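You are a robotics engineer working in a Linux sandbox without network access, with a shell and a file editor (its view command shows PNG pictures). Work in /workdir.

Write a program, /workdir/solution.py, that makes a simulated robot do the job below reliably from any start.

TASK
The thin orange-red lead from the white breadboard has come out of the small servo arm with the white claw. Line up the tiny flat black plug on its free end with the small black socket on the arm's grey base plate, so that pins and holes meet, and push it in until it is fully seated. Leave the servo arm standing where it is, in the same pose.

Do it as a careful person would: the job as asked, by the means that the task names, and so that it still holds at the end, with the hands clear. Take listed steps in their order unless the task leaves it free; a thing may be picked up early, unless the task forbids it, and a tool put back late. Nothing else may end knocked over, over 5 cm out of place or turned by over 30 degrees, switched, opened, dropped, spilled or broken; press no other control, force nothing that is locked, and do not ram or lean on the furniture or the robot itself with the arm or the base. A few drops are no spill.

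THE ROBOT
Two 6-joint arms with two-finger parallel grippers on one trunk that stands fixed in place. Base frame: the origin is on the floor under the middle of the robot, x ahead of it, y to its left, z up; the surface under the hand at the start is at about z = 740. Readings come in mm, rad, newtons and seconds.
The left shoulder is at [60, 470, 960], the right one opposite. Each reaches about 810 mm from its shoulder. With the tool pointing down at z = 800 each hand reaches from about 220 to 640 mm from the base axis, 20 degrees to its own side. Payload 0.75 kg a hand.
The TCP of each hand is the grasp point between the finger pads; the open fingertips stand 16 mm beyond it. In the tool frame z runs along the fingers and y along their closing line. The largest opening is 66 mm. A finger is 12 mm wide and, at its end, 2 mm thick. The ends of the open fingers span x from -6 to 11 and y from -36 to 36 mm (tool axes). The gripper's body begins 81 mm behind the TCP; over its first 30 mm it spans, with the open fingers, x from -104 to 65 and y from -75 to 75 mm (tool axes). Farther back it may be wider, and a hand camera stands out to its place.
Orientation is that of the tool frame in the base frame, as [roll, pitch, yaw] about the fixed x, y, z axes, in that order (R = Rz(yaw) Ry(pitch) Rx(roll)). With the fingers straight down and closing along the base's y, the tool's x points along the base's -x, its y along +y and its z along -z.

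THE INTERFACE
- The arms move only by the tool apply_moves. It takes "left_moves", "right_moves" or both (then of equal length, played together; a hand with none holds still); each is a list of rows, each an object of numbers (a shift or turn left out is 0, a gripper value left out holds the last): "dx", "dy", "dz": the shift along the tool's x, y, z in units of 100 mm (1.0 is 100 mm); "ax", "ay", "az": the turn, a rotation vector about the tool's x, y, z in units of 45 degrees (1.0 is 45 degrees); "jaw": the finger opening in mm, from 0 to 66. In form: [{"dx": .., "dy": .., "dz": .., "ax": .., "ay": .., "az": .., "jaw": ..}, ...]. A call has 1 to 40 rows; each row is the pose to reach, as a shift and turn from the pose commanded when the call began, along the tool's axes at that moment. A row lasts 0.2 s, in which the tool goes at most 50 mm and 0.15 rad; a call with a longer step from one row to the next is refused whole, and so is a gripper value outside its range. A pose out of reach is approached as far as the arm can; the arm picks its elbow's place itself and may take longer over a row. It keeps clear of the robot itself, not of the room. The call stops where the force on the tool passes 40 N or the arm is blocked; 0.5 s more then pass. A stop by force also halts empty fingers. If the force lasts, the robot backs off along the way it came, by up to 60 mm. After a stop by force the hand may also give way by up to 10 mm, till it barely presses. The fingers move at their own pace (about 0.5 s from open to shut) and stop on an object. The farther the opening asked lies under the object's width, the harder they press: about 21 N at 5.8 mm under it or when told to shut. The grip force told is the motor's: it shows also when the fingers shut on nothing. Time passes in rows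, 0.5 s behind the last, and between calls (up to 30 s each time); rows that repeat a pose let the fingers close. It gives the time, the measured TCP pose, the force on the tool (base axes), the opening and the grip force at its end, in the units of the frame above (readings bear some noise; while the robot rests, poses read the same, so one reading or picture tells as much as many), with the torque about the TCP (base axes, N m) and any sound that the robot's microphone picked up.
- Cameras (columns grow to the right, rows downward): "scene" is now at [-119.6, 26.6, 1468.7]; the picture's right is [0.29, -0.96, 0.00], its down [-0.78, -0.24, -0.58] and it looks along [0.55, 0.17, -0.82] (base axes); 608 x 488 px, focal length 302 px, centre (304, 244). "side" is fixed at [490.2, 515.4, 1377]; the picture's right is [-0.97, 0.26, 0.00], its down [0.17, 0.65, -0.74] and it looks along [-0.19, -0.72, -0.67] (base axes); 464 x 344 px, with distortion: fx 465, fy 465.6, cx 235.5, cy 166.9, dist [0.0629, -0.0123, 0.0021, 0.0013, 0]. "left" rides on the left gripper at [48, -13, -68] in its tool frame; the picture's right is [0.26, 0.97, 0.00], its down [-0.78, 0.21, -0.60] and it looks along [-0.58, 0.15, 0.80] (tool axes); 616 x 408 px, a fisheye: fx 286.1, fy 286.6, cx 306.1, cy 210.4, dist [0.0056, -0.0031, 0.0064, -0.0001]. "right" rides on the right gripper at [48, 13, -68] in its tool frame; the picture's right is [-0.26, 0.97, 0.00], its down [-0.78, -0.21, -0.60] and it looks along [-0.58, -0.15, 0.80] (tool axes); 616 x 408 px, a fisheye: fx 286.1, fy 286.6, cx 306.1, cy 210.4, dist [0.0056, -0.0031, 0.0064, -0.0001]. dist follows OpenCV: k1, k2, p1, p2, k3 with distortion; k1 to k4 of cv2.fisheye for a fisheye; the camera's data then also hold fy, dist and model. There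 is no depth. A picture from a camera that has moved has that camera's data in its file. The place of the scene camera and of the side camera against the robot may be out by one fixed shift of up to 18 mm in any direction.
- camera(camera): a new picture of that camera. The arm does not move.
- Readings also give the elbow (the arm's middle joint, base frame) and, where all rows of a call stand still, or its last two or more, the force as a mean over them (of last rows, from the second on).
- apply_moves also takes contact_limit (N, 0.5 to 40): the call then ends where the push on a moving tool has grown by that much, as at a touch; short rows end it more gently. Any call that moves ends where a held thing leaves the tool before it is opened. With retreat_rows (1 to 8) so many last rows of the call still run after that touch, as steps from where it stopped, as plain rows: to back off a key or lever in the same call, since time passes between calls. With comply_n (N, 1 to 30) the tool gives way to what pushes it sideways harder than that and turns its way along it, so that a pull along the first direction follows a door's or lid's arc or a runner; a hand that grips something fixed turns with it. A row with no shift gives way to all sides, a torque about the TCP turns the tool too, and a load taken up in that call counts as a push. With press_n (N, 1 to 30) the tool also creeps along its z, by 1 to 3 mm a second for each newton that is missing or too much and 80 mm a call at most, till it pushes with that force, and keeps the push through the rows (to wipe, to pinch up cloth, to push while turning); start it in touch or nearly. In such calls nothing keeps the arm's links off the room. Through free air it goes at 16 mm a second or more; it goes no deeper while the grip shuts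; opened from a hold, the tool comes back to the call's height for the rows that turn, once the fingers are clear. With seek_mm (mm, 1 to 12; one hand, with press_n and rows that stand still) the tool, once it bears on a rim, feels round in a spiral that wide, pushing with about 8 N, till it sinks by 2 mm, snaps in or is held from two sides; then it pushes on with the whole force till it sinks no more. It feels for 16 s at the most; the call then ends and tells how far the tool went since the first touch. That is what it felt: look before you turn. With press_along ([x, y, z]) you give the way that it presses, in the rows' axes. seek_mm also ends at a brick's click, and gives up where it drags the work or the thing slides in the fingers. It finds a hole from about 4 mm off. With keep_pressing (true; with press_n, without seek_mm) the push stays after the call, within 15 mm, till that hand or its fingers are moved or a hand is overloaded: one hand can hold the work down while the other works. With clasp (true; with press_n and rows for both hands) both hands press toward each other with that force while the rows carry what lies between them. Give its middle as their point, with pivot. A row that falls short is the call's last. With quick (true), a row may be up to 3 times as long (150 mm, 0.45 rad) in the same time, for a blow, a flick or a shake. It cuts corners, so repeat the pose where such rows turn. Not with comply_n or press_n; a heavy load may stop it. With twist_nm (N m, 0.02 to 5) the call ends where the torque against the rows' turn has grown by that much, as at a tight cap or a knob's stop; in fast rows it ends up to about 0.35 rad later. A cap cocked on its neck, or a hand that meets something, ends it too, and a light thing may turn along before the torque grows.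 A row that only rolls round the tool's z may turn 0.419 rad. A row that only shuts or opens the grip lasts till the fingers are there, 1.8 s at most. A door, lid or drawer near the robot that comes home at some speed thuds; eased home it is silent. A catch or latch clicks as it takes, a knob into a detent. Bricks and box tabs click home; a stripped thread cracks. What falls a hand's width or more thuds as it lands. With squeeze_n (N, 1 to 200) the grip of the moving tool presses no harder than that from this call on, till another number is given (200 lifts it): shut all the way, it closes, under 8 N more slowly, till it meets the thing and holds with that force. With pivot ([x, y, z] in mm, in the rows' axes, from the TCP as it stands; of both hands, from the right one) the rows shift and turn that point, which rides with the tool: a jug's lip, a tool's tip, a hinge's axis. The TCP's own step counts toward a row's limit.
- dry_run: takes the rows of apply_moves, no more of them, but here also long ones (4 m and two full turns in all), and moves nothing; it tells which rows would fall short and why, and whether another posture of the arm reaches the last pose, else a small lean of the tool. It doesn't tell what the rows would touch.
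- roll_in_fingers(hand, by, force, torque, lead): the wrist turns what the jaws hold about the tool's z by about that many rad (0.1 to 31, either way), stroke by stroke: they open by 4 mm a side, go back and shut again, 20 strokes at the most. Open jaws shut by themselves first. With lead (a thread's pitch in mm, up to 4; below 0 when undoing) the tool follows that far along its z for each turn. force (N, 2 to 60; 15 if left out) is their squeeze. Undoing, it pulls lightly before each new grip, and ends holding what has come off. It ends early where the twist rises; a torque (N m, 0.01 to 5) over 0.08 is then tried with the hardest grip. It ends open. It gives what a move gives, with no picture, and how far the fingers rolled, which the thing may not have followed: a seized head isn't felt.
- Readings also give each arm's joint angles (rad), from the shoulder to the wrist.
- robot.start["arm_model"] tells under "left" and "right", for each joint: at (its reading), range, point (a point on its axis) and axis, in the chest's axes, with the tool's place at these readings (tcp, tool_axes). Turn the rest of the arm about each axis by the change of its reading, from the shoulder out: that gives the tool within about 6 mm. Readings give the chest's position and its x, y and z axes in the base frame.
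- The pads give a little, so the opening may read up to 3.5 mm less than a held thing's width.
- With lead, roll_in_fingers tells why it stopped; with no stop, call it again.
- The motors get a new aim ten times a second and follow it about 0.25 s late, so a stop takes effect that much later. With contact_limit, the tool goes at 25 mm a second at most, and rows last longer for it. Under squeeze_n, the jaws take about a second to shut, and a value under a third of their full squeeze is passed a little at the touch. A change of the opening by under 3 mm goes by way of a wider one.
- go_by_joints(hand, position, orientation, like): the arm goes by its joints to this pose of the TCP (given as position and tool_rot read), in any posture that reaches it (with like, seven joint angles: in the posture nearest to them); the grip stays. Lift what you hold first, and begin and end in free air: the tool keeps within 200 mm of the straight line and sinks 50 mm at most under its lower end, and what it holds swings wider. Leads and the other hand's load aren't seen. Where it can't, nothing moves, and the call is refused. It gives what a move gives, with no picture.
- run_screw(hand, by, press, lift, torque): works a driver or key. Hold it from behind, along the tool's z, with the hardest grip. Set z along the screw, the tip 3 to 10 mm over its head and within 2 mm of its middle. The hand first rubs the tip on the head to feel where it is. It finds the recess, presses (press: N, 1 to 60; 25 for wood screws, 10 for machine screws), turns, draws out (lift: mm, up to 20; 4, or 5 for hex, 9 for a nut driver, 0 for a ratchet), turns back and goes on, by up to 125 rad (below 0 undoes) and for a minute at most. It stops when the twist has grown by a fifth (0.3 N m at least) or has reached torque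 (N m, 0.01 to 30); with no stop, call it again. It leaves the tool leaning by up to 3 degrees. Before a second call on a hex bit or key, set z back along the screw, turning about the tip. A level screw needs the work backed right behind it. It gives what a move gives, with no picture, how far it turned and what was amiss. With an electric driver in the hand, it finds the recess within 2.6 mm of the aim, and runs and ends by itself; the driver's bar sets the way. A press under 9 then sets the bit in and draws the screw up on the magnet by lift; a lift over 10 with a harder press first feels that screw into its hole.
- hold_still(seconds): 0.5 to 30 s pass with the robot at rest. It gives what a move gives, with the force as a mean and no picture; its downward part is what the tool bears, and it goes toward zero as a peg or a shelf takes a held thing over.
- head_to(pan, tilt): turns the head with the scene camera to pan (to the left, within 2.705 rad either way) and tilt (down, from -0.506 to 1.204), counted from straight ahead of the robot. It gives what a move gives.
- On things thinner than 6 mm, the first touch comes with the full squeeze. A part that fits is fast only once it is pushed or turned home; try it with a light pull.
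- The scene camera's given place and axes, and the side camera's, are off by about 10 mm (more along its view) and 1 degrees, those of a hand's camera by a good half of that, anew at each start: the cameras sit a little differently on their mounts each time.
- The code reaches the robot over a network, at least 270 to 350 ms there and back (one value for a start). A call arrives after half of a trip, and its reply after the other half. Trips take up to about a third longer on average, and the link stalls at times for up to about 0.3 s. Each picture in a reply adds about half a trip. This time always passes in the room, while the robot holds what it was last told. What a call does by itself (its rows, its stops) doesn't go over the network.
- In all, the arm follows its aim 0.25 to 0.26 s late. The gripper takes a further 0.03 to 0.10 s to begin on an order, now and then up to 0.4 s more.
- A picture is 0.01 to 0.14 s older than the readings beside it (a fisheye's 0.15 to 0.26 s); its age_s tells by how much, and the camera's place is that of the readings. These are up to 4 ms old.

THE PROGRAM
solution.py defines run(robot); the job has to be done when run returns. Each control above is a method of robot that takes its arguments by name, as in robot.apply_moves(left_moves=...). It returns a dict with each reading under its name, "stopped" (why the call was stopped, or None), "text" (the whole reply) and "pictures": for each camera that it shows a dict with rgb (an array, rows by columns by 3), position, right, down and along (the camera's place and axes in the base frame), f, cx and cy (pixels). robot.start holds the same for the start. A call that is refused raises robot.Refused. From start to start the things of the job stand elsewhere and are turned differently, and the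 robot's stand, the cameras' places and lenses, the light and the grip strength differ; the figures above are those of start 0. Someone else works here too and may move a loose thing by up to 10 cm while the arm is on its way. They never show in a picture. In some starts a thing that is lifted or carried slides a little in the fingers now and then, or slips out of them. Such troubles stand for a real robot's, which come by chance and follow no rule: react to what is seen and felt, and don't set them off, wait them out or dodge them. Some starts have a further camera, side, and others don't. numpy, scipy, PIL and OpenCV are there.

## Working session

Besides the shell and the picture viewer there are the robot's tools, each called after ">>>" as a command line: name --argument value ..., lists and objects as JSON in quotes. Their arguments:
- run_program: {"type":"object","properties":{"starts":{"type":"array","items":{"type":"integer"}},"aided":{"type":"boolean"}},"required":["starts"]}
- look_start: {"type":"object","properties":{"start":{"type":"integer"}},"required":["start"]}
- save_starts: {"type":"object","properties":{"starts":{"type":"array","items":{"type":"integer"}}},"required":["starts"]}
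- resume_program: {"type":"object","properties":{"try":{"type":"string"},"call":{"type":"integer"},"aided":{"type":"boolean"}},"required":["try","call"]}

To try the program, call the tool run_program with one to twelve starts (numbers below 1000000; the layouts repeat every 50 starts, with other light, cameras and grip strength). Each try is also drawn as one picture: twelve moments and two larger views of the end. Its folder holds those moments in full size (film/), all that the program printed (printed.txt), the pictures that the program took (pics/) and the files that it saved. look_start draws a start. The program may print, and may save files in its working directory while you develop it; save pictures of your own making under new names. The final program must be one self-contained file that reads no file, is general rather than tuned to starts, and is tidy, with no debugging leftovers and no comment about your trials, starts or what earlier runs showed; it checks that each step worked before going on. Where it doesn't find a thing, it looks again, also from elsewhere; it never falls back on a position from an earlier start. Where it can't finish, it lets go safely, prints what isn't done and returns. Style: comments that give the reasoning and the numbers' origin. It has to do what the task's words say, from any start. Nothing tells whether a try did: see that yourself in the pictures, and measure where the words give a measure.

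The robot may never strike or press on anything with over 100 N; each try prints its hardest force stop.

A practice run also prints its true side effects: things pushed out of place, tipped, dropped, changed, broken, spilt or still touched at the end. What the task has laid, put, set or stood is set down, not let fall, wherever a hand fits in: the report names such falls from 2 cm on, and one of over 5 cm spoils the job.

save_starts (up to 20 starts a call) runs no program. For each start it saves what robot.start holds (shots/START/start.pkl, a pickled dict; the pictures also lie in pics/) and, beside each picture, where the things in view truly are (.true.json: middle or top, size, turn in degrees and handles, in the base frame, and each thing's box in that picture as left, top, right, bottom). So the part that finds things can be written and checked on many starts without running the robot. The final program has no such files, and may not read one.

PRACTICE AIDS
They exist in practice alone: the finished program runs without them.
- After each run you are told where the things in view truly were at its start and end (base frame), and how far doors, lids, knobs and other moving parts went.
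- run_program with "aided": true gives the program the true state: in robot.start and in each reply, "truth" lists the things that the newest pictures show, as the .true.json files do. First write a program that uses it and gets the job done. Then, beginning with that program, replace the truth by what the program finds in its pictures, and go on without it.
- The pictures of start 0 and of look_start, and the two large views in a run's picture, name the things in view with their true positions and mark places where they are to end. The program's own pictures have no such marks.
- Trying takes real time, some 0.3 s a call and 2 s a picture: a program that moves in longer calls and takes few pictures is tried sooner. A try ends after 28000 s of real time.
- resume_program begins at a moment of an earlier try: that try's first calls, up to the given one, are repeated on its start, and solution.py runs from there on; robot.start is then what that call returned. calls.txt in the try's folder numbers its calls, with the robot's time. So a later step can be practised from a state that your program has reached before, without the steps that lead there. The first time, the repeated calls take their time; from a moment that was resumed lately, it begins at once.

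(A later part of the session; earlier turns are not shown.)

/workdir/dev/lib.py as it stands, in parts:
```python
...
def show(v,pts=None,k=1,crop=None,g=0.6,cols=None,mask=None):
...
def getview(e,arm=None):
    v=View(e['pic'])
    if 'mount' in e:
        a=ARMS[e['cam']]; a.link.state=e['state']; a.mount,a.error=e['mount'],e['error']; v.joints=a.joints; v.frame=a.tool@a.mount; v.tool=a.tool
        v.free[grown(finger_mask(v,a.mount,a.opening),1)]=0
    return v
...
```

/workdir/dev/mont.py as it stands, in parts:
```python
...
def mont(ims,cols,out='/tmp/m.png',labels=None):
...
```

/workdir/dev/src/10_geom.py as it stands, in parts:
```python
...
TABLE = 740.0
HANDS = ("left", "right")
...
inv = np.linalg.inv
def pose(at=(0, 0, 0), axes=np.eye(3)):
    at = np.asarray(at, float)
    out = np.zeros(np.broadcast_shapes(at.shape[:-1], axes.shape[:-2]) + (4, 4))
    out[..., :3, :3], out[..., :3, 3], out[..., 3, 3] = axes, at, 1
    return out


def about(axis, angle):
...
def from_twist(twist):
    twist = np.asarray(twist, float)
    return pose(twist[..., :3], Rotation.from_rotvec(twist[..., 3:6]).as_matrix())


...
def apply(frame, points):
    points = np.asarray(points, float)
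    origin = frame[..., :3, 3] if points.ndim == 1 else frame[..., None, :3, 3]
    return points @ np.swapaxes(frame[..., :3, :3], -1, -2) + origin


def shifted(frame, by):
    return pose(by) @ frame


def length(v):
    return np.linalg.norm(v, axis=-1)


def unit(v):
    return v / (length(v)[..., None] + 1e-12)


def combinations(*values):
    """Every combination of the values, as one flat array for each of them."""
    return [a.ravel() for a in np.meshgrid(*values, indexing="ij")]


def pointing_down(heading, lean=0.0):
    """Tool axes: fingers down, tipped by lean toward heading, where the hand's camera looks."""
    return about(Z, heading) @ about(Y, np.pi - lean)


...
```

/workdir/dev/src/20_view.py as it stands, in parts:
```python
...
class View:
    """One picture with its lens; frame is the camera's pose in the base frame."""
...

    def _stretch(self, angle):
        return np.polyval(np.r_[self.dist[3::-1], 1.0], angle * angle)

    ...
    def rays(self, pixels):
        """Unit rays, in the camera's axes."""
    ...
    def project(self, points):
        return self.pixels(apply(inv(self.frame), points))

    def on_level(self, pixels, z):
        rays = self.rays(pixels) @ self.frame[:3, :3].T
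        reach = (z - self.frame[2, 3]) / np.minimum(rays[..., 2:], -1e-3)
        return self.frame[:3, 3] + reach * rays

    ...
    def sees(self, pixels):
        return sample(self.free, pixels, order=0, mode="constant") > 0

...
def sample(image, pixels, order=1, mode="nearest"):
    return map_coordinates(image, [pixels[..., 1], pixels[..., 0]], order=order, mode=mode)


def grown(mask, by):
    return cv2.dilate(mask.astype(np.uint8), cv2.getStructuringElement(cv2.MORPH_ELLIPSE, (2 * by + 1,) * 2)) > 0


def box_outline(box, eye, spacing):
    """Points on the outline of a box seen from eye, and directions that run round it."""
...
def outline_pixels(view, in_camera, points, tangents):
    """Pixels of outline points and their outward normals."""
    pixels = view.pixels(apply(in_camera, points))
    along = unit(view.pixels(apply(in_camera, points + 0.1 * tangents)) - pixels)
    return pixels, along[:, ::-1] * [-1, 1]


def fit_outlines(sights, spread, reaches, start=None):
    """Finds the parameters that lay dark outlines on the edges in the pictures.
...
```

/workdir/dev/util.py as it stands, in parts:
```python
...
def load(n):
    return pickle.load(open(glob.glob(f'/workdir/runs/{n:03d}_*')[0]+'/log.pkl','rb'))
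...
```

>>> run_program --starts '[0,5,7,13,17]' --aided true

```text
start 0: the program ran to its end; ended at 92 s after 44 calls; force stops 0; side effects: none; picture: runs/021_start0/film.png
truly, at the start (base frame, mm): servo lead rig plug middle [517.0, 95.0, 746.0], turned 15.0 degrees; servo claw rig middle [414.0, -9.0, 765.0], turned -151.0 degrees; claw thumb middle [303.0, -95.0, 828.0], turned to 17.5 degrees (shut 0.0, open 35.0); claw finger middle [284.0, -60.0, 828.0], turned to 17.5 degrees (shut 0.0, open 35.0); claw wrist middle [324.0, -53.0, 815.0], turned to 0.0 degrees (shut -75.0, open 75.0); claw boom middle [369.0, -24.0, 826.0], turned to -0.0 degrees (shut -25.0, open 50.0); claw turntable middle [412.0, -6.0, 815.0], turned to -0.0 degrees (shut -75.0, open 75.0); knob board middle [572.0, 237.0, 760.0], turned -52.0 degrees; crocodile clip middle [600.0, 312.0, 800.0], turned -142.0 degrees; claw wire middle [616.0, 294.0, 798.0]; roll wire middle [603.0, 316.0, 793.0]; pan wire middle [605.0, 315.0, 794.0]; servo lead middle [631.0, 162.0, 757.0]; tilt wire middle [649.0, 280.0, 801.0]; crocodile clip middle [659.0, 238.0, 793.0], turned -142.0 degrees
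truly, at the end (base frame, mm): servo lead rig plug middle [517.0, 95.0, 746.0], turned 15.0 degrees; servo claw rig middle [414.0, -9.0, 765.0], turned -151.0 degrees; crocodile clip middle [600.0, 312.0, 800.0], turned -142.0 degrees; stripboard middle [525.0, -645.0, 748.0], turned -84.0 degrees; roll wire middle [603.0, 316.0, 793.0]; pan wire middle [605.0, 315.0, 794.0]; pliers middle [607.0, -666.0, 748.0], turned -94.0 degrees; weight disc middle [649.0, 313.0, 768.0], turned -102.0 degrees; knob board middle [572.0, 237.0, 760.0], turned -52.0 degrees; breadboard middle [684.0, 321.0, 806.0], turned -142.0 degrees; fibreboard base plate middle [682.0, 401.0, 742.0], turned -113.0 degrees; claw knob middle [583.0, 194.0, 769.0], turned to 0.0 degrees (shut -150.0, open 150.0); crocodile clip middle [659.0, 238.0, 793.0], turned -142.0 degrees; claw thumb middle [303.0, -95.0, 828.0], turned to 17.5 degrees (shut 0.0, open 35.0); test cube middle [700.0, -385.0, 748.0], turned -78.0 degrees; screw dish middle [730.0, -460.0, 753.0], turned -90.0 degrees
truly, parts that move: claw thumb turns from 0 (shut) to 35 (open) degrees: 17.5 at the start, 17.5 to 17.5 on the way, 17.5 at the end; claw finger turns from 0 (shut) to 35 (open) degrees: 17.5 at the start, 17.5 to 17.5 on the way, 17.5 at the end; claw wrist turns from -75 (shut) to 75 (open) degrees: 0 at the start, 0 to 0 on the way, 0 at the end; claw boom turns from -25 (shut) to 50 (open) degrees: -0 at the start, -0 to -0 on the way, -0 at the end; claw turntable turns from -75 (shut) to 75 (open) degrees: -0 at the start, -0 to -0 on the way, -0 at the end; claw knob turns from -150 (shut) to 150 (open) degrees: 0 at the start, 0 to 0 on the way, 0 at the end; tilt knob turns from -150 (shut) to 150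 (open) degrees: -50 at the start, -50 to -50 on the way, -50 at the end; pan knob turns from -150 (shut) to 150 (open) degrees: 0 at the start, 0 to 0 on the way, 0 at the end
mount 0.9586206896551724
sight 0.7 [1.68 2.19 0.  ] [-0.13 -1.49  1.03] [-2.05 -0.79 -1.38] 0.88
sight 0.65 [0.63 6.99 0.  ] [-0.91 -7.66 -2.72] [ 0.62 -0.62 -0.29] 0.92
sight 0.65 [ 4.31 -3.28  0.  ] [-3.74  3.68 -2.23] [-0.41 -0.47  0.61] 0.84
sight 0.59 [ 0.65  0.94 -5.  ] [ 0.1  -0.13 -0.05] [-0.   -0.06  5.13] 0.83
right [ 0.95  0.55 -0.81 -2.24  0.5   0.25] [ 0.17  0.69 -0.22] 1.3750500939695736
mount 0.9448275862068966
sight 0.6 [ 1.11 -6.25  0.  ] [ 0.58  0.95 -0.79] [-0.65 -2.28  0.76] 0.88
sight 0.64 [-1.47  0.9   0.  ] [ 1.63 -0.08  0.39] [0.46 0.26 0.29] 0.87
sight 0.54 [ 1.68 -0.44  0.  ] [-1.78  0.37 -0.74] [ 0.03 -0.21  0.1 ] 0.88
sight 0.66 [0.43 0.77 0.  ] [-0.13 -0.04  0.63] [-0.1  -0.13 -0.03] 0.9
left [ 1.18  0.35 -0.17 -2.83 -0.9   1.39] [ 0.1   0.13 -0.7 ] 1.3781586129632202
F 29.055980451535273

start 5: the program ran to its end; ended at 108 s after 47 calls; force stops 0; side effects: none; picture: runs/021_start5/film.png
truly, at the start (base frame, mm): servo lead rig plug middle [381.0, 77.0, 746.0], turned 31.0 degrees; servo claw rig middle [359.0, -158.0, 765.0], turned 98.0 degrees; claw finger middle [359.0, -18.0, 828.0], turned to 17.5 degrees (shut 0.0, open 35.0); claw turntable middle [363.0, -158.0, 815.0], turned to -0.0 degrees (shut -75.0, open 75.0); claw thumb middle [319.0, -24.0, 828.0], turned to 17.5 degrees (shut 0.0, open 35.0); claw boom middle [361.0, -111.0, 826.0], turned to -0.0 degrees (shut -25.0, open 50.0); claw wrist middle [351.0, -58.0, 815.0], turned to 0.0 degrees (shut -75.0, open 75.0); tilt knob middle [513.0, 219.0, 769.0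], turned to -50.0 degrees (shut -150.0, open 150.0); roll knob middle [494.0, 244.0, 769.0], turned to -0.0 degrees (shut -150.0, open 150.0); claw knob middle [533.0, 194.0, 769.0], turned to 0.0 degrees (shut -150.0, open 150.0); pan knob middle [474.0, 269.0, 769.0], turned to 0.0 degrees (shut -150.0, open 150.0); servo lead middle [543.0, 157.0, 761.0]; knob board middle [522.0, 237.0, 760.0], turned -52.0 degrees; crocodile clip middle [550.0, 312.0, 800.0], turned -142.0 degrees; claw wire middle [566.0, 294.0, 798.0]; crocodile clip middle [608.0, 238.0, 793.0], turned -142.0 degrees
truly, at the end (base frame, mm): servo lead rig plug middle [381.0, 77.0, 746.0], turned 31.0 degrees; servo claw rig middle [359.0, -158.0, 765.0], turned 98.0 degrees; crocodile clip middle [550.0, 312.0, 800.0], turned -142.0 degrees; roll wire middle [553.0, 316.0, 793.0]; pan wire middle [555.0, 315.0, 794.0]; pan knob middle [474.0, 269.0, 769.0], turned to 0.0 degrees (shut -150.0, open 150.0); stripboard middle [475.0, -645.0, 748.0], turned -84.0 degrees; claw wire middle [566.0, 294.0, 798.0]; roll knob middle [494.0, 244.0, 769.0], turned to -0.0 degrees (shut -150.0, open 150.0); tilt wire middle [599.0, 280.0, 801.0]; capacitor middle [624.0, 286.0, 814.0], turned -142.0 degrees; weight disc middle [598.0, 313.0, 768.0], turned -102.0 degrees; breadboard middle [634.0, 321.0, 806.0], turned -142.0 degrees; pliers middle [557.0, -665.0, 748.0], turned -94.0 degrees; claw turntable middle [363.0, -158.0, 815.0], turned to -0.0 degrees (shut -75.0, open 75.0); tilt knob middle [513.0, 219.0, 769.0], turned to -50.0 degrees (shut -150.0, open 150.0)
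truly, parts that move: claw finger turns from 0 (shut) to 35 (open) degrees: 17.5 at the start, 17.5 to 17.5 on the way, 17.5 at the end; claw turntable turns from -75 (shut) to 75 (open) degrees: -0 at the start, -0 to -0 on the way, -0 at the end; claw thumb turns from 0 (shut) to 35 (open) degrees: 17.5 at the start, 17.5 to 17.5 on the way, 17.5 at the end; claw boom turns from -25 (shut) to 50 (open) degrees: -0 at the start, -0 to -0 on the way, -0 at the end; claw wrist turns from -75 (shut) to 75 (open) degrees: 0 at the start, 0 to 0 on the way, 0 at the end; tilt knob turns from -150 (shut) to 150 (open) degrees: -50 at the start, -50 to -50 on the way, -50 at the end; roll knob turns from -150 (shut) to 150 (open) degrees: -0 at the start, -0 to -0 on the way, -0 at the end; claw knob turns from -150 (shut) to 150 (open) degrees: 0 at the start, 0 to 0 on the way, 0 at the end
mount 0.9172413793103448
sight 0.63 [10.14 -5.97 -5.  ] [-2.92  3.97  5.13] [-0.5  -1.65  3.88] 0.94
sight 0.67 [-8.44  0.33  0.  ] [ 5.66  2.13 -3.85] [-0.1   0.7   0.31] 0.84
sight 0.56 [0.95 0.8  0.  ] [-0.23  1.07 -0.57] [-0.27 -0.62 -0.38] 0.79
sight 0.62 [ 4.72  5.64 -5.  ] [-3.47 -1.69 -0.52] [ 0.71 -1.03  4.38] 0.94
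right [-0.4   0.61 -0.45 -0.38  1.5  -1.34] [ 0.18 -0.24 -0.98] 3.5636938361562858
mount 0.9379310344827586
sight 0.58 [1.12 5.79 0.  ] [-0.82 -2.94 -2.75] [-2.52 -1.45 -2.59] 0.83
sight 0.65 [1.21 6.64 0.  ] [-2.21 -6.54 -2.92] [ 0.76 -0.73 -0.55] 0.93
sight 0.62 [2.88 2.26 0.  ] [-3.39 -2.48 -1.13] [ 0.1  -0.34  0.01] 0.95
sight 0.46 [ 2.76 -2.89  0.  ] [-3.36  2.63 -1.3 ] [-0.08 -0.53  0.39] 0.71
left [-0.75 -0.13  0.45  2.3  -0.55  1.18] [ 0.45  0.19 -1.65] 1.6597338962344603
F 26.91077850973472

start 7: the program ran to its end; ended at 94 s after 42 calls; force stops 0; side effects: none; picture: runs/021_start7/film.png
truly, at the start (base frame, mm): servo lead rig plug middle [501.0, 182.0, 746.0], turned -157.0 degrees; servo claw rig middle [433.0, 1.0, 765.0], turned 112.0 degrees; claw turntable middle [436.0, 2.0, 815.0], turned to -0.0 degrees (shut -75.0, open 75.0); claw boom middle [424.0, 48.0, 826.0], turned to -0.0 degrees (shut -25.0, open 50.0); claw wrist middle [401.0, 96.0, 815.0], turned to 0.0 degrees (shut -75.0, open 75.0); claw thumb middle [363.0, 122.0, 828.0], turned to 17.5 degrees (shut 0.0, open 35.0); claw finger middle [399.0, 137.0, 828.0], turned to 17.5 degrees (shut 0.0, open 35.0); pan knob middle [524.0, 319.0, 769.0], turned to 0.0 degrees (shut -150.0, open 150.0); roll knob middle [544.0, 294.0, 769.0], turned to -0.0 degrees (shut -150.0, open 150.0); tilt knob middle [563.0, 269.0, 769.0], turned to -50.0 degrees (shut -150.0, open 150.0); claw knob middle [583.0, 244.0, 769.0], turned to 0.0 degrees (shut -150.0, open 150.0); knob board middle [572.0, 287.0, 760.0], turned -52.0 degrees; crocodile clip middle [600.0, 362.0, 800.0], turned -142.0 degrees; claw wire middle [616.0, 344.0, 798.0]; roll wire middle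 [603.0, 366.0, 793.0]; pan wire middle [605.0, 365.0, 794.0]
truly, at the end (base frame, mm): servo lead rig plug middle [501.0, 182.0, 746.0], turned -157.0 degrees; servo claw rig middle [433.0, 1.0, 765.0], turned 112.0 degrees; pan knob middle [524.0, 319.0, 769.0], turned to 0.0 degrees (shut -150.0, open 150.0); roll wire middle [603.0, 366.0, 793.0]; stripboard middle [525.0, -595.0, 748.0], turned -84.0 degrees; pan wire middle [605.0, 365.0, 794.0]; roll knob middle [544.0, 294.0, 769.0], turned to -0.0 degrees (shut -150.0, open 150.0); claw wire middle [616.0, 344.0, 798.0]; tilt knob middle [563.0, 269.0, 769.0], turned to -50.0 degrees (shut -150.0, open 150.0); knob board middle [572.0, 287.0, 760.0], turned -52.0 degrees; timer chip middle [663.0, 359.0, 804.0], turned -142.0 degrees; tilt wire middle [649.0, 330.0, 801.0]; pliers middle [607.0, -615.0, 748.0], turned -94.0 degrees; weight disc middle [648.0, 363.0, 768.0], turned -102.0 degrees; claw finger middle [399.0, 137.0, 828.0], turned to 17.5 degrees (shut 0.0, open 35.0); breadboard middle [684.0, 371.0, 806.0], turned -142.0 degrees
truly, parts that move: claw turntable turns from -75 (shut) to 75 (open) degrees: -0 at the start, -0 to -0 on the way, -0 at the end; claw boom turns from -25 (shut) to 50 (open) degrees: -0 at the start, -0 to -0 on the way, -0 at the end; claw wrist turns from -75 (shut) to 75 (open) degrees: 0 at the start, 0 to 0 on the way, 0 at the end; claw thumb turns from 0 (shut) to 35 (open) degrees: 17.5 at the start, 17.5 to 17.5 on the way, 17.5 at the end; claw finger turns from 0 (shut) to 35 (open) degrees: 17.5 at the start, 17.5 to 17.5 on the way, 17.5 at the end; pan knob turns from -150 (shut) to 150 (open) degrees: 0 at the start, 0 to 0 on the way, 0 at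 the end; roll knob turns from -150 (shut) to 150 (open) degrees: -0 at the start, -0 to -0 on the way, -0 at the end; tilt knob turns from -150 (shut) to 150 (open) degrees: -50 at the start, -50 to -50 on the way, -50 at the end
mount 0.8758620689655172
sight 0.68 [ 9.85 -4.2  -5.  ] [-2.06  2.68  4.44] [-0.43 -2.34  2.65] 0.95
sight 0.64 [-0.  0.  0.] [-1.08  0.26  0.75] [-0.94 -0.09 -0.28] 0.84
sight 0.64 [1.82 5.69 0.  ] [-2.46 -3.87 -2.37] [ 0.22 -0.24 -0.93] 0.9
sight 0.67 [ 0.82 -0.33  0.  ] [-0.39  0.16  1.12] [-0.27  0.1  -0.53] 0.91
right [-0.13  0.26 -0.49 -1.24  1.67 -2.18] [-0.34 -0.58  0.39] 2.7116875865847696
mount 0.9655172413793104
sight 0.6 [-2.92  0.61  0.  ] [ 0.86 -1.1  -0.03] [-1.34 -0.14 -0.96] 0.85
sight 0.5 [-4.17 -1.14  0.  ] [ 4.68 -2.12  2.52] [-1.18  0.04 -1.05] 0.74
sight 0.65 [ 0.99 11.48  0.  ] [ -0.63 -11.33  -5.7 ] [ 0.48 -0.31 -0.28] 0.93
sight 0.63 [2.28 5.02 0.  ] [-3.28 -4.98 -2.  ] [ 0.34 -0.21 -0.33] 0.91
left [-0.31 -0.16  0.29  0.48  0.18  1.15] [-0.   -0.01 -0.77] 5.332629035489063
F 29.651812760774003

start 13: the program ran to its end; ended at 102 s after 48 calls; force stops 0; side effects: none; picture: runs/021_start13/film.png
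truly, at the start (base frame, mm): servo lead rig plug middle [334.0, -57.0, 747.0], turned 102.0 degrees; servo claw rig middle [459.0, -60.0, 765.0], turned -50.0 degrees; claw finger middle [533.0, -179.0, 828.0], turned to 17.5 degrees (shut 0.0, open 35.0); claw boom middle [482.0, -102.0, 826.0], turned to -0.0 degrees (shut -25.0, open 50.0); claw wrist middle [518.0, -141.0, 815.0], turned to 0.0 degrees (shut -75.0, open 75.0); claw thumb middle [563.0, -154.0, 828.0], turned to 17.5 degrees (shut 0.0, open 35.0); claw turntable middle [456.0, -62.0, 815.0], turned to -0.0 degrees (shut -75.0, open 75.0); servo lead middle [536.0, 91.0, 766.0]; pan knob middle [524.0, 219.0, 769.0], turned to 0.0 degrees (shut -150.0, open 150.0); roll knob middle [544.0, 194.0, 769.0], turned to -0.0 degrees (shut -150.0, open 150.0); tilt knob middle [563.0, 169.0, 769.0], turned to -50.0 degrees (shut -150.0, open 150.0); claw knob middle [583.0, 144.0, 769.0], turned to 0.0 degrees (shut -150.0, open 150.0); knob board middle [572.0, 187.0, 760.0], turned -52.0 degrees; crocodile clip middle [600.0, 262.0, 800.0], turned -142.0 degrees
truly, at the end (base frame, mm): servo lead rig plug middle [334.0, -57.0, 747.0], turned 102.0 degrees; servo claw rig middle [459.0, -60.0, 765.0], turned -50.0 degrees; crocodile clip middle [600.0, 262.0, 800.0], turned -142.0 degrees; stripboard middle [525.0, -695.0, 748.0], turned -84.0 degrees; roll wire middle [603.0, 266.0, 793.0]; pan wire middle [605.0, 265.0, 794.0]; claw finger middle [533.0, -179.0, 828.0], turned to 17.5 degrees (shut 0.0, open 35.0); claw wire middle [616.0, 244.0, 798.0]; claw wrist middle [518.0, -141.0, 815.0], turned to 0.0 degrees (shut -75.0, open 75.0); claw thumb middle [563.0, -154.0, 828.0], turned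 to 17.5 degrees (shut 0.0, open 35.0); pliers middle [607.0, -715.0, 748.0], turned -94.0 degrees; test cube middle [700.0, -435.0, 748.0], turned -78.0 degrees; weight disc middle [648.0, 263.0, 768.0], turned -102.0 degrees; tilt wire middle [649.0, 230.0, 801.0]; breadboard middle [684.0, 271.0, 806.0], turned -142.0 degrees; fibreboard base plate middle [682.0, 351.0, 742.0], turned -113.0 degrees
truly, parts that move: claw finger turns from 0 (shut) to 35 (open) degrees: 17.5 at the start, 17.5 to 17.5 on the way, 17.5 at the end; claw boom turns from -25 (shut) to 50 (open) degrees: -0 at the start, -0 to -0 on the way, -0 at the end; claw wrist turns from -75 (shut) to 75 (open) degrees: 0 at the start, 0 to 0 on the way, 0 at the end; claw thumb turns from 0 (shut) to 35 (open) degrees: 17.5 at the start, 17.5 to 17.5 on the way, 17.5 at the end; claw turntable turns from -75 (shut) to 75 (open) degrees: -0 at the start, -0 to -0 on the way, -0 at the end; pan knob turns from -150 (shut) to 150 (open) degrees: 0 at the start, 0 to 0 on the way, 0 at the end; roll knob turns from -150 (shut) to 150 (open) degrees: -0 at the start, -0 to -0 on the way, -0 at the end; tilt knob turns from -150 (shut) to 150 (open) degrees: -50 at the start, -50 to -50 on the way, -50 at the end
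mount 0.9724137931034482
sight 0.66 [ 1.92 -2.6   0.  ] [ 0.26  2.39 -1.6 ] [ 0.01 -0.33  0.35] 0.89
sight 0.63 [ 0.69  3.   -5.  ] [-1.28  1.28  1.83] [ 0.27 -0.33  4.35] 0.98
sight 0.74 [-2.76 -3.62  0.  ] [ 3.81  2.32 -2.51] [-0.29 -0.18  0.38] 0.97
sight 0.72 [ 0.49 -0.69  0.  ] [ 1.01  1.06 -0.49] [-0.68 -0.17 -0.37] 0.9
right [ 0.24  0.11 -0.42 -0.2   0.33  0.78] [ 0.27  0.08 -0.99] 1.880726060779125
mount 0.9172413793103448
sight 0.61 [ 0.14  3.37 -5.  ] [ 0.28 -1.32  0.97] [ 2.68 -0.19  1.73] 0.87
sight 0.63 [ 1.48  2.51 -5.  ] [ 1.76  0.27 -0.21] [ 0.09 -0.48  5.52] 0.89
sight 0.74 [-3.93 -2.96  0.  ] [ 2.87  2.8  -2.62] [0.37 0.48 0.16] 0.94
sight 0.74 [-2.57  0.35  0.  ] [ 1.56  0.49 -1.16] [0.47 0.06 0.2 ] 0.96
left [-0.07 -0.18 -0.04  0.43  0.36  3.82] [0.01 0.07 0.8 ] 1.6688966911773655
F 30.87086004632848

start 17: the program ran to its end; ended at 103 s after 48 calls; force stops 0; side effects: none; picture: runs/021_start17/film.png
truly, at the start (base frame, mm): servo lead rig plug middle [347.0, -22.0, 746.0], turned -37.0 degrees; servo claw rig middle [447.0, -98.0, 765.0], turned -148.0 degrees; claw finger middle [319.0, -154.0, 828.0], turned to 17.5 degrees (shut 0.0, open 35.0); claw thumb middle [339.0, -188.0, 828.0], turned to 17.5 degrees (shut 0.0, open 35.0); claw boom middle [402.0, -115.0, 826.0], turned to -0.0 degrees (shut -25.0, open 50.0); claw turntable middle [445.0, -95.0, 815.0], turned to -0.0 degrees (shut -75.0, open 75.0); claw wrist middle [358.0, -145.0, 815.0], turned to 0.0 degrees (shut -75.0, open 75.0); servo lead middle [536.0, 118.0, 766.0]; pan knob middle [524.0, 219.0, 769.0], turned to 0.0 degrees (shut -150.0, open 150.0); knob board middle [572.0, 187.0, 760.0], turned -52.0 degrees; crocodile clip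 middle [600.0, 262.0, 800.0], turned -142.0 degrees; claw wire middle [616.0, 244.0, 798.0]; roll wire middle [603.0, 266.0, 793.0]; pan wire middle [605.0, 265.0, 794.0]; crocodile clip middle [659.0, 188.0, 793.0], turned -142.0 degrees; tilt wire middle [649.0, 230.0, 801.0]
truly, at the end (base frame, mm): servo lead rig plug middle [347.0, -22.0, 746.0], turned -37.0 degrees; servo claw rig middle [447.0, -98.0, 765.0], turned -148.0 degrees; claw thumb middle [339.0, -188.0, 828.0], turned to 17.5 degrees (shut 0.0, open 35.0); claw finger middle [319.0, -154.0, 828.0], turned to 17.5 degrees (shut 0.0, open 35.0); crocodile clip middle [600.0, 262.0, 800.0], turned -142.0 degrees; pan wire middle [605.0, 265.0, 794.0]; stripboard middle [525.0, -695.0, 748.0], turned -84.0 degrees; claw wrist middle [358.0, -145.0, 815.0], turned to 0.0 degrees (shut -75.0, open 75.0); claw wire middle [616.0, 244.0, 798.0]; claw boom middle [402.0, -115.0, 826.0], turned to -0.0 degrees (shut -25.0, open 50.0); test cube middle [700.0, -435.0, 748.0], turned -78.0 degrees; pliers middle [607.0, -716.0, 748.0], turned -94.0 degrees; weight disc middle [649.0, 263.0, 768.0], turned -102.0 degrees; tilt wire middle [649.0, 230.0, 801.0]; breadboard middle [684.0, 271.0, 806.0], turned -142.0 degrees; fibreboard base plate middle [682.0, 351.0, 742.0], turned -113.0 degrees
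truly, parts that move: claw finger turns from 0 (shut) to 35 (open) degrees: 17.5 at the start, 17.5 to 17.5 on the way, 17.5 at the end; claw thumb turns from 0 (shut) to 35 (open) degrees: 17.5 at the start, 17.5 to 17.5 on the way, 17.5 at the end; claw boom turns from -25 (shut) to 50 (open) degrees: -0 at the start, -0 to -0 on the way, -0 at the end; claw turntable turns from -75 (shut) to 75 (open) degrees: -0 at the start, -0 to -0 on the way, -0 at the end; claw wrist turns from -75 (shut) to 75 (open) degrees: 0 at the start, 0 to 0 on the way, 0 at the end; pan knob turns from -150 (shut) to 150 (open) degrees: 0 at the start, 0 to 0 on the way, 0 at the end; claw knob turns from -150 (shut) to 150 (open) degrees: 0 at the start, 0 to 0 on the way, 0 at the end; tilt knob turns from -150 (shut) to 150 (open) degrees: -50 at the start, -50 to -50 on the way, -50 at the end
mount 0.9172413793103448
sight 0.7 [-11.23  -8.2    0.  ] [4.95 2.15 6.52] [1.34 2.51 1.14] 0.88
sight 0.66 [-8.96  2.13  0.  ] [2.55 3.07 2.66] [-0.12  2.6  -0.97] 0.92
sight 0.57 [-0.  0.  0.] [ 1.11 -1.64 -2.8 ] [-0.09  0.18  0.22] 0.84
sight 0.67 [ 6.34 -4.71  0.  ] [-2.62  6.18 -3.39] [ 0.51 -0.91 -0.67] 0.99
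right [-0.98  0.56 -1.35  0.94  2.9   0.47] [ 0.1  -0.88  1.36] 3.518842116146007
mount 0.903448275862069
sight 0.67 [ -4.22 -17.7    0.  ] [-1.46 11.4  -9.86] [-2.35 -0.67  0.04] 0.92
sight 0.66 [-4.71 -5.14  0.  ] [ 5.54  5.13 -3.62] [-1.76  0.82  0.06] 0.84
sight 0.63 [ 6.35 -2.27  0.  ] [-3.85  2.41 -1.77] [-0.77 -0.84 -1.12] 0.72
sight 0.63 [ 0.92 -1.02  0.  ] [-0.65  1.3  -0.57] [-0.28 -0.25 -0.33] 0.87
left [ 0.8  -0.4   0.86 -1.   -2.41  1.06] [ 0.71 -0.62 -2.77] 4.255014445965155
F 26.922295593058184
```

```bash
cd /workdir/dev; cat > /tmp/a.py <<'EOF'
import sys; sys.path.insert(0,'/workdir/dev')
from lib import *
ims=[];lab=[]
for f in sorted(glob.glob('/workdir/runs/02[01]_*/log.pkl')):
    L=[e for e in pickle.load(open(f,'rb')) if e['tag']=='plug' and e['cam']=='left']
    for e in L: ims.append(show(View(e['pic']),crop=(130,20,510,250),g=.8)); lab.append(f.split('/')[-2][4:])
mont(ims,4,labels=lab)
EOF
python3 /tmp/a.py
```

```text
(no output)
```

View /tmp/m.png

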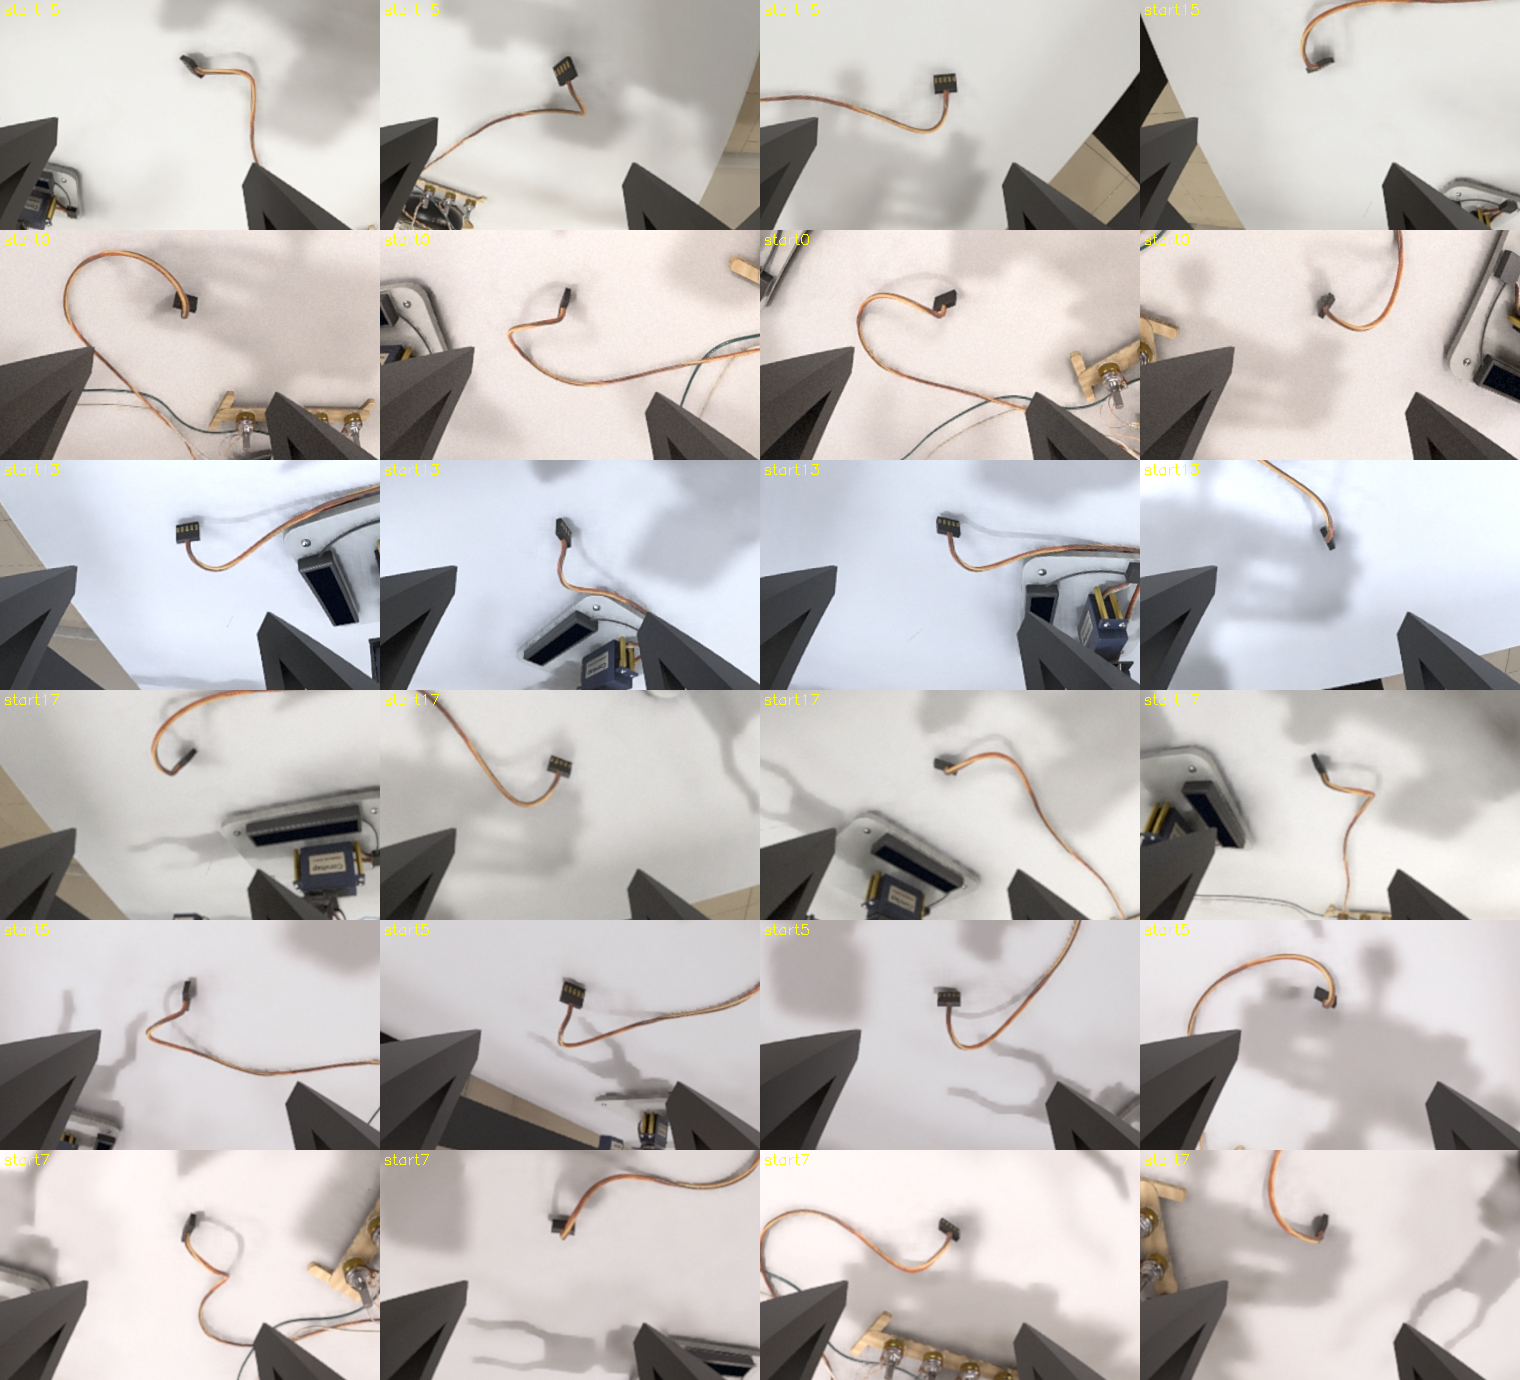

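```bash
cd /workdir/dev; cat > src/40_plug.py <<'EOF'


# ---------------------------------------------------------------- the plug and its lead
# A block of 3 x 12 x 12 mm. Its axes: x through the flat faces, z toward the lead.

PLUG = np.array([[-1.5, -6.0, -6.0], [1.5, 6.0, 6.0]])
LEAD_HEIGHT = 45.0  # the lead arches about 30 mm high from a standing plug
LEAD_STEP = 4.0


def sphere(count):
    """Evenly spread unit vectors."""
    z, round_ = np.linspace(-1, 1, count), 2.39996 * np.arange(count)
    return np.c_[np.sqrt(1 - z * z) * np.cos(round_), np.sqrt(1 - z * z) * np.sin(round_), z]


def plug_outline(view):
    covered = grown(view.orange > 0.5, 2)

    def outline(in_camera):
        points, tangents = box_outline(PLUG, inv(in_camera)[:3, 3], 0.8)
        pixels, normals = outline_pixels(view, in_camera, points, tangents)
        keep = view.sees(pixels) & view.sees(pixels + 2.5 * normals) & ~sample(covered, pixels, order=0)
        return points[keep], tangents[keep]
    return outline


def plug_spots(view):
    """Middles of black spots of the plug's size that something thin and orange touches."""
    black = cv2.morphologyEx((view.black > 0.5).astype(np.uint8), cv2.MORPH_OPEN, np.ones((2, 2)))
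    joined = cv2.morphologyEx(black, cv2.MORPH_CLOSE, np.ones((7, 7)))  # the lead may cross it
    _, labels, stats, middles = cv2.connectedComponentsWithStats(joined * view.free)
    touched = np.bincount(labels[grown(view.orange > 0.5, 4)], minlength=len(stats)) > 0
    scale = length(view.on_level(middles, TABLE) - view.frame[:3, 3]) / view.focal[0]
    area, span = stats[:, 4] * scale ** 2, stats[:, 2:4].max(axis=1) * scale
    return middles[touched & (area > 20) & (area < 500) & (span > 7) & (span < 36) & (scale < 2)]


def plug_places(views):
    """Points that look like the plug in two views or more, the likeliest first."""
    spots = [(k, view.frame[:3, 3], view.frame[:3, :3] @ ray)
             for k, view in enumerate(views) for ray in view.rays(plug_spots(view))]
    found = []
    for (i, a, u), (j, b, v) in itertools.combinations(spots, 2):
        if i == j or u @ v > 0.985:
            continue
        s, t = np.linalg.lstsq(np.c_[u, -v], b - a, rcond=None)[0]
        point = (a + s * u + b + t * v) / 2
        if min(s, t) > 60 and length(a + s * u - point) < 3 and point[2] > TABLE - 8:
            votes = np.zeros(len(views))
            for k, eye, ray in spots:
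                votes[k] = max(votes[k], 1 - length(np.cross(point - eye, ray)) / 10)
            found.append((votes.sum(), point))
    places = []
    for _, point in sorted(found, key=lambda entry: -entry[0]):
        if all(length(point - place) > 15 for place in places):
            places.append(point)
    return places


def fit_plug(views, near):
    """The plug's pose from close views, and the share of its outline that fits.

    The last view counts as exact; the others' frames are shifted to agree with it.
    """
    ups = sphere(300)
    ups = pointing_down(np.arctan2(ups[:, 1], ups[:, 0]), np.arccos(-ups[:, 2]))
    guesses = pose(near, (ups[:, None] @ about(Z, np.radians(np.arange(0, 180, 12)))).reshape(-1, 3, 3))
    body = apply(guesses, np.stack(combinations([0], [-5.3, 0, 5.3], [-5.3, 0, 5.3]), axis=1))
    stub = apply(guesses, [[0, 0, 8], [0, 0, 10], [0, 0, 12]])
    score = 0
    for view in views:
        solid, wire = (cv2.GaussianBlur(part, (0, 0), 1.5) for part in (np.maximum(view.black, 0.6 * view.orange), view.orange))
        score = score + sample(solid, view.project(body)).mean(axis=1) + 0.3 * sample(wire, view.project(stub)).mean(axis=1)
    outlines = [plug_outline(view) for view in views]
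    spread = [3, 3, 3, 0.3, 0.3, 0.3] + [0.8] * 3 * (len(views) - 1) + [0.05] * 3
    fits = []
    for _ in range(4):
        guess = guesses[np.argmax(score)]
        alike = (guesses[:, :3, 2] @ guess[:3, 2] > 0.93) & (np.abs(guesses[:, :3, 0] @ guess[:3, 0]) > 0.93)
        sights = [(view, lambda x, k=k, view=view: inv(shifted(view.frame, x[6 + 3 * k:9 + 3 * k])) @ guess @ from_twist(x), outline)
                  for k, (view, outline) in enumerate(zip(views, outlines))]
        x, _, share = fit_outlines(sights, spread, (6, 5, 4, 3, 2, 2))
        fits.append((share + score.max() / len(views), share, guess @ from_twist(x), x[6:].reshape(-1, 3)))
        score[alike] = 0
    _, share, plug, shifts = max(fits, key=lambda fit: fit[0])
    for view, shift in zip(views, shifts):
        view.frame = shifted(view.frame, shift)
    return plug, share


def trace_lead(views, plug, steps=32):
    """Points along the lead from the plug on, as far as two views or more show it."""
    wires = [np.minimum(1.3 * cv2.GaussianBlur(view.orange, (0, 0), 1.5), 1) for view in views]
    fan = sphere(1200)
    paths, scores = apply(plug, [[[0, 0, 6 - LEAD_STEP], [0, 0, 6]]]), np.zeros(1)
    for _ in range(steps):
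        straight = unit(paths[:, -1] - paths[:, -2]) @ fan.T
        old, way = np.nonzero(straight > 0.75)
        points = paths[old, -1] + LEAD_STEP * fan[way]
        pixels = [view.project(points) for view in views]
        seen = np.sum([view.sees(at) for view, at in zip(views, pixels)], axis=0)
        support = np.sum([sample(wire, at, mode="constant") for wire, at in zip(wires, pixels)], axis=0) / np.maximum(seen, 2)
        total = scores[old] + support - 2 * (1 - straight[old, way])
        # A beam of the best paths bridges places where the views leave two ways open.
        best = np.argsort(-total)[:40]
        best = best[(support[best] > 0.55) & (points[best, 2] > TABLE - 3)]
        if not len(best):
            break
        paths, scores = np.concatenate([paths[old[best]], points[best, None]], axis=1), total[best]
    return paths[0, 1:]
EOF
python3 - <<'EOF'
s=open('/workdir/dev/src/20_view.py').read()
s=s.replace('''    def _stretch(self, angle):''','''    @functools.cached_property
    def orange(self):
        """0 to 1: how surely a pixel shows something thin and orange, whatever the colour cast."""
        red, green, blue = np.moveaxis(cv2.GaussianBlur(self.rgb, (0, 0), 0.7) / self.bench, 2, 0)
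        warmth = (red - 0.4 * green - 0.6 * blue) / (red + 0.15)
        ridge = cv2.morphologyEx(np.maximum(warmth, 0), cv2.MORPH_TOPHAT, np.ones((15, 15)))
        return np.clip((ridge - 0.06) / 0.2, 0, 1) * self.free

    @functools.cached_property
    def black(self):
        """0 to 1: how surely a pixel shows something small and black; shadows are paler."""
        around = cv2.morphologyEx(cv2.blur(self.grey, (3, 3)), cv2.MORPH_CLOSE, np.ones((51, 51)))
        dark = np.clip((0.65 - self.grey / (around + 1)) / 0.25, 0, 1)
        return dark * (1 - self.orange) * self.free

    def _stretch(self, angle):''')
open('/workdir/dev/src/20_view.py','w').write(s)
s=open('/workdir/dev/src/10_geom.py').read()
open('/workdir/dev/src/10_geom.py','w').write('import functools\n'+s)
EOF
cat > t_plug.py <<'EOF'
import sys,time
from lib import *
ims=[];lab=[]
for f in sorted(glob.glob('/workdir/runs/02[01]_*/log.pkl')):
    LL=pickle.load(open(f,'rb')); tr=LL[-1]['truth']['servo lead rig plug']; c=np.array(tr['centre'])
    far=[getview(e) for e in LL if e['tag'] in('survey',)]
    print(f.split('/')[-2],tr['yaw'],tr['tilt'],'far',[len(plug_spots(v)) for v in far],[(p-c).round() for p in plug_places(far)][:3])
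    for h in HANDS:
        V=[getview(e) for e in LL if e['tag']=='plug' and e['cam']==h]
        if not V: continue
        t=time.time(); P=plug_places(V)
        if not P: print('  none',[len(plug_spots(v)) for v in V]); continue
        plug,sh=fit_plug(V,P[0]); t1=time.time(); lead=trace_lead(V,plug)
        print('  ',h,len(P),(plug[:3,3]-c).round(1),'yaw',np.degrees(np.arctan2(-plug[0,1],plug[1,1])).round(),'tilt',np.degrees(np.arccos(plug[2,2])).round(),round(sh,2),len(lead),round(t1-t,1),round(time.time()-t1,1),(lead[::3,2]-740).round().astype(int))
        if h=='left':
            print('      ',apply(inv(plug),lead[2::3]).round().astype(int).tolist())
            for v in V: ims.append(show(v,v.project(np.vstack([lead,apply(plug,box_outline(PLUG,(inv(plug)@v.frame)[:3,3],.8)[0])])),crop=(190,20,450,200),k=1.55,g=.8))
mont(ims[:16],4)
EOF
python3 t_plug.py
```

```text
020_start15 -55.0 34 far [1, 3] []
   left 2 [-0.6  0.7 -0.8] yaw -55.0 tilt 33.0 1.0 33 0.2 0.1 [10 17 17 11  6  3  1  0  1  0  1]
       [[-2, 1, 14], [-9, 5, 22], [-16, 14, 20], [-19, 24, 15], [-17, 35, 9], [-15, 46, 5], [-10, 56, 1], [-6, 67, -2], [-2, 78, -4], [1, 90, -6], [5, 101, -5]]
   right 1 [-0.1  1.5 -2.1] yaw 125.0 tilt 34.0 0.99 25 0.1 0.0 [ 9 16 16 10  4  1  0 -1 -3]
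021_start0 15.0 1 far [0, 3] []
   left 6 [-0.2 -1.  -0.6] yaw 13.0 tilt 1.0 0.95 33 0.2 0.1 [11 22 28 25 19 12  7  3  1  1  2]
       [[-2, 0, 14], [-10, -1, 22], [-20, -7, 22], [-24, -17, 16], [-24, -27, 9], [-21, -37, 4], [-17, -47, -1], [-9, -56, -3], [0, -63, -5], [12, -67, -4], [23, -68, -4]]
  none [5]
021_start13 102.0 8 far [4, 1] []
   left 1 [-0.1  0.2 -0.6] yaw 102.0 tilt 8.0 1.0 29 0.2 0.1 [12 23 28 24 18 14 10  6  4  0]
       [[-1, -1, 14], [-5, -8, 22], [-5, -20, 22], [-1, -30, 18], [4, -41, 15], [10, -51, 12], [14, -62, 10], [18, -73, 8], [22, -84, 7]]
   right 4 [ 0.5 -1.5 -2. ] yaw 102.0 tilt 7.0 0.99 32 0.1 0.1 [11 22 26 23 18 12  8  5  2 -1 -3]
021_start17 -37.0 21 far [1, 1] []
   left 1 [ 3.1 -0.9 -0.9] yaw 143.0 tilt 22.0 0.99 33 0.2 0.1 [11 20 21 16  9  4  1  1  0  0  1]
       [[1, 0, 14], [9, -4, 22], [17, -13, 21], [19, -22, 14], [17, -32, 7], [13, -42, 1], [7, -51, -2], [0, -60, -6], [-6, -70, -8], [-12, -80, -10], [-17, -91, -11]]
   right 1 [1.4 0.5 0.7] yaw 143.0 tilt 22.0 0.99 33 0.1 0.1 [12 21 23 17 11  6  2  2  1  1  2]
021_start5 31.0 2 far [4, 3] [array([ 1.,  2., -1.])]
   left 3 [-1.1 -0.5 -0.9] yaw 31.0 tilt 2.0 0.94 33 0.2 0.1 [11 22 28 24 18 12  8  4  1  0  0]
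       [[-2, 0, 14], [-9, -1, 23], [-18, -9, 22], [-18, -20, 16], [-14, -29, 10], [-6, -36, 5], [2, -44, 0], [11, -51, -3], [21, -57, -5], [32, -62, -5], [43, -65, -5]]
   right 2 [-0.9 -0.5 -1.4] yaw 31.0 tilt 4.0 0.99 22 0.1 0.0 [11 22 27 28 22 13  5 -3]
021_start7 -157.0 0 far [1, 3] []
   left 3 [ 0.1  1.6 -1.9] yaw 21.0 tilt 5.0 0.68 33 0.2 0.1 [10 22 29 28 20 13  8  4  3  3  3]
       [[1, 1, 14], [8, 0, 23], [19, -2, 24], [28, -8, 18], [32, -16, 11], [35, -26, 5], [35, -38, 2], [36, -50, 1], [38, -61, 2], [42, -72, 3], [49, -82, 4]]
```

```bash
cd /workdir/dev; cat > /tmp/a.py <<'EOF'
import sys; sys.path.insert(0,'/workdir/dev')
from lib import *
ims=[];lab=[]
LL=pickle.load(open('/workdir/runs/021_start7/log.pkl','rb'))
V=[getview(e) for e in LL if e['tag']=='plug']; plug,sh=fit_plug(V,plug_places(V)[0])
for v in V:
    c=v.project(plug[:3,3]); ims.append(show(v,v.project(apply(plug,plug_outline(v)(inv(v.frame)@plug)[0])),k=5,crop=(c[0]-25,c[1]-25,c[0]+25,c[1]+25)))
ims+=[ims[0]*0]*2
for f in sorted(glob.glob('/workdir/runs/02[01]_*/log.pkl')):
    LL=pickle.load(open(f,'rb')); c=np.array(LL[-1]['truth']['servo lead rig plug']['centre'])
    for e in LL:
        if e['tag']=='survey':
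            v=getview(e); p=v.project(c); ims.append(show(v,plug_spots(v),k=2.5,crop=(p[0]-50,p[1]-50,p[0]+50,p[1]+50),mask=v.orange>.5))
mont(ims,6)
EOF
python3 /tmp/a.py
```

```text
(no output)
```

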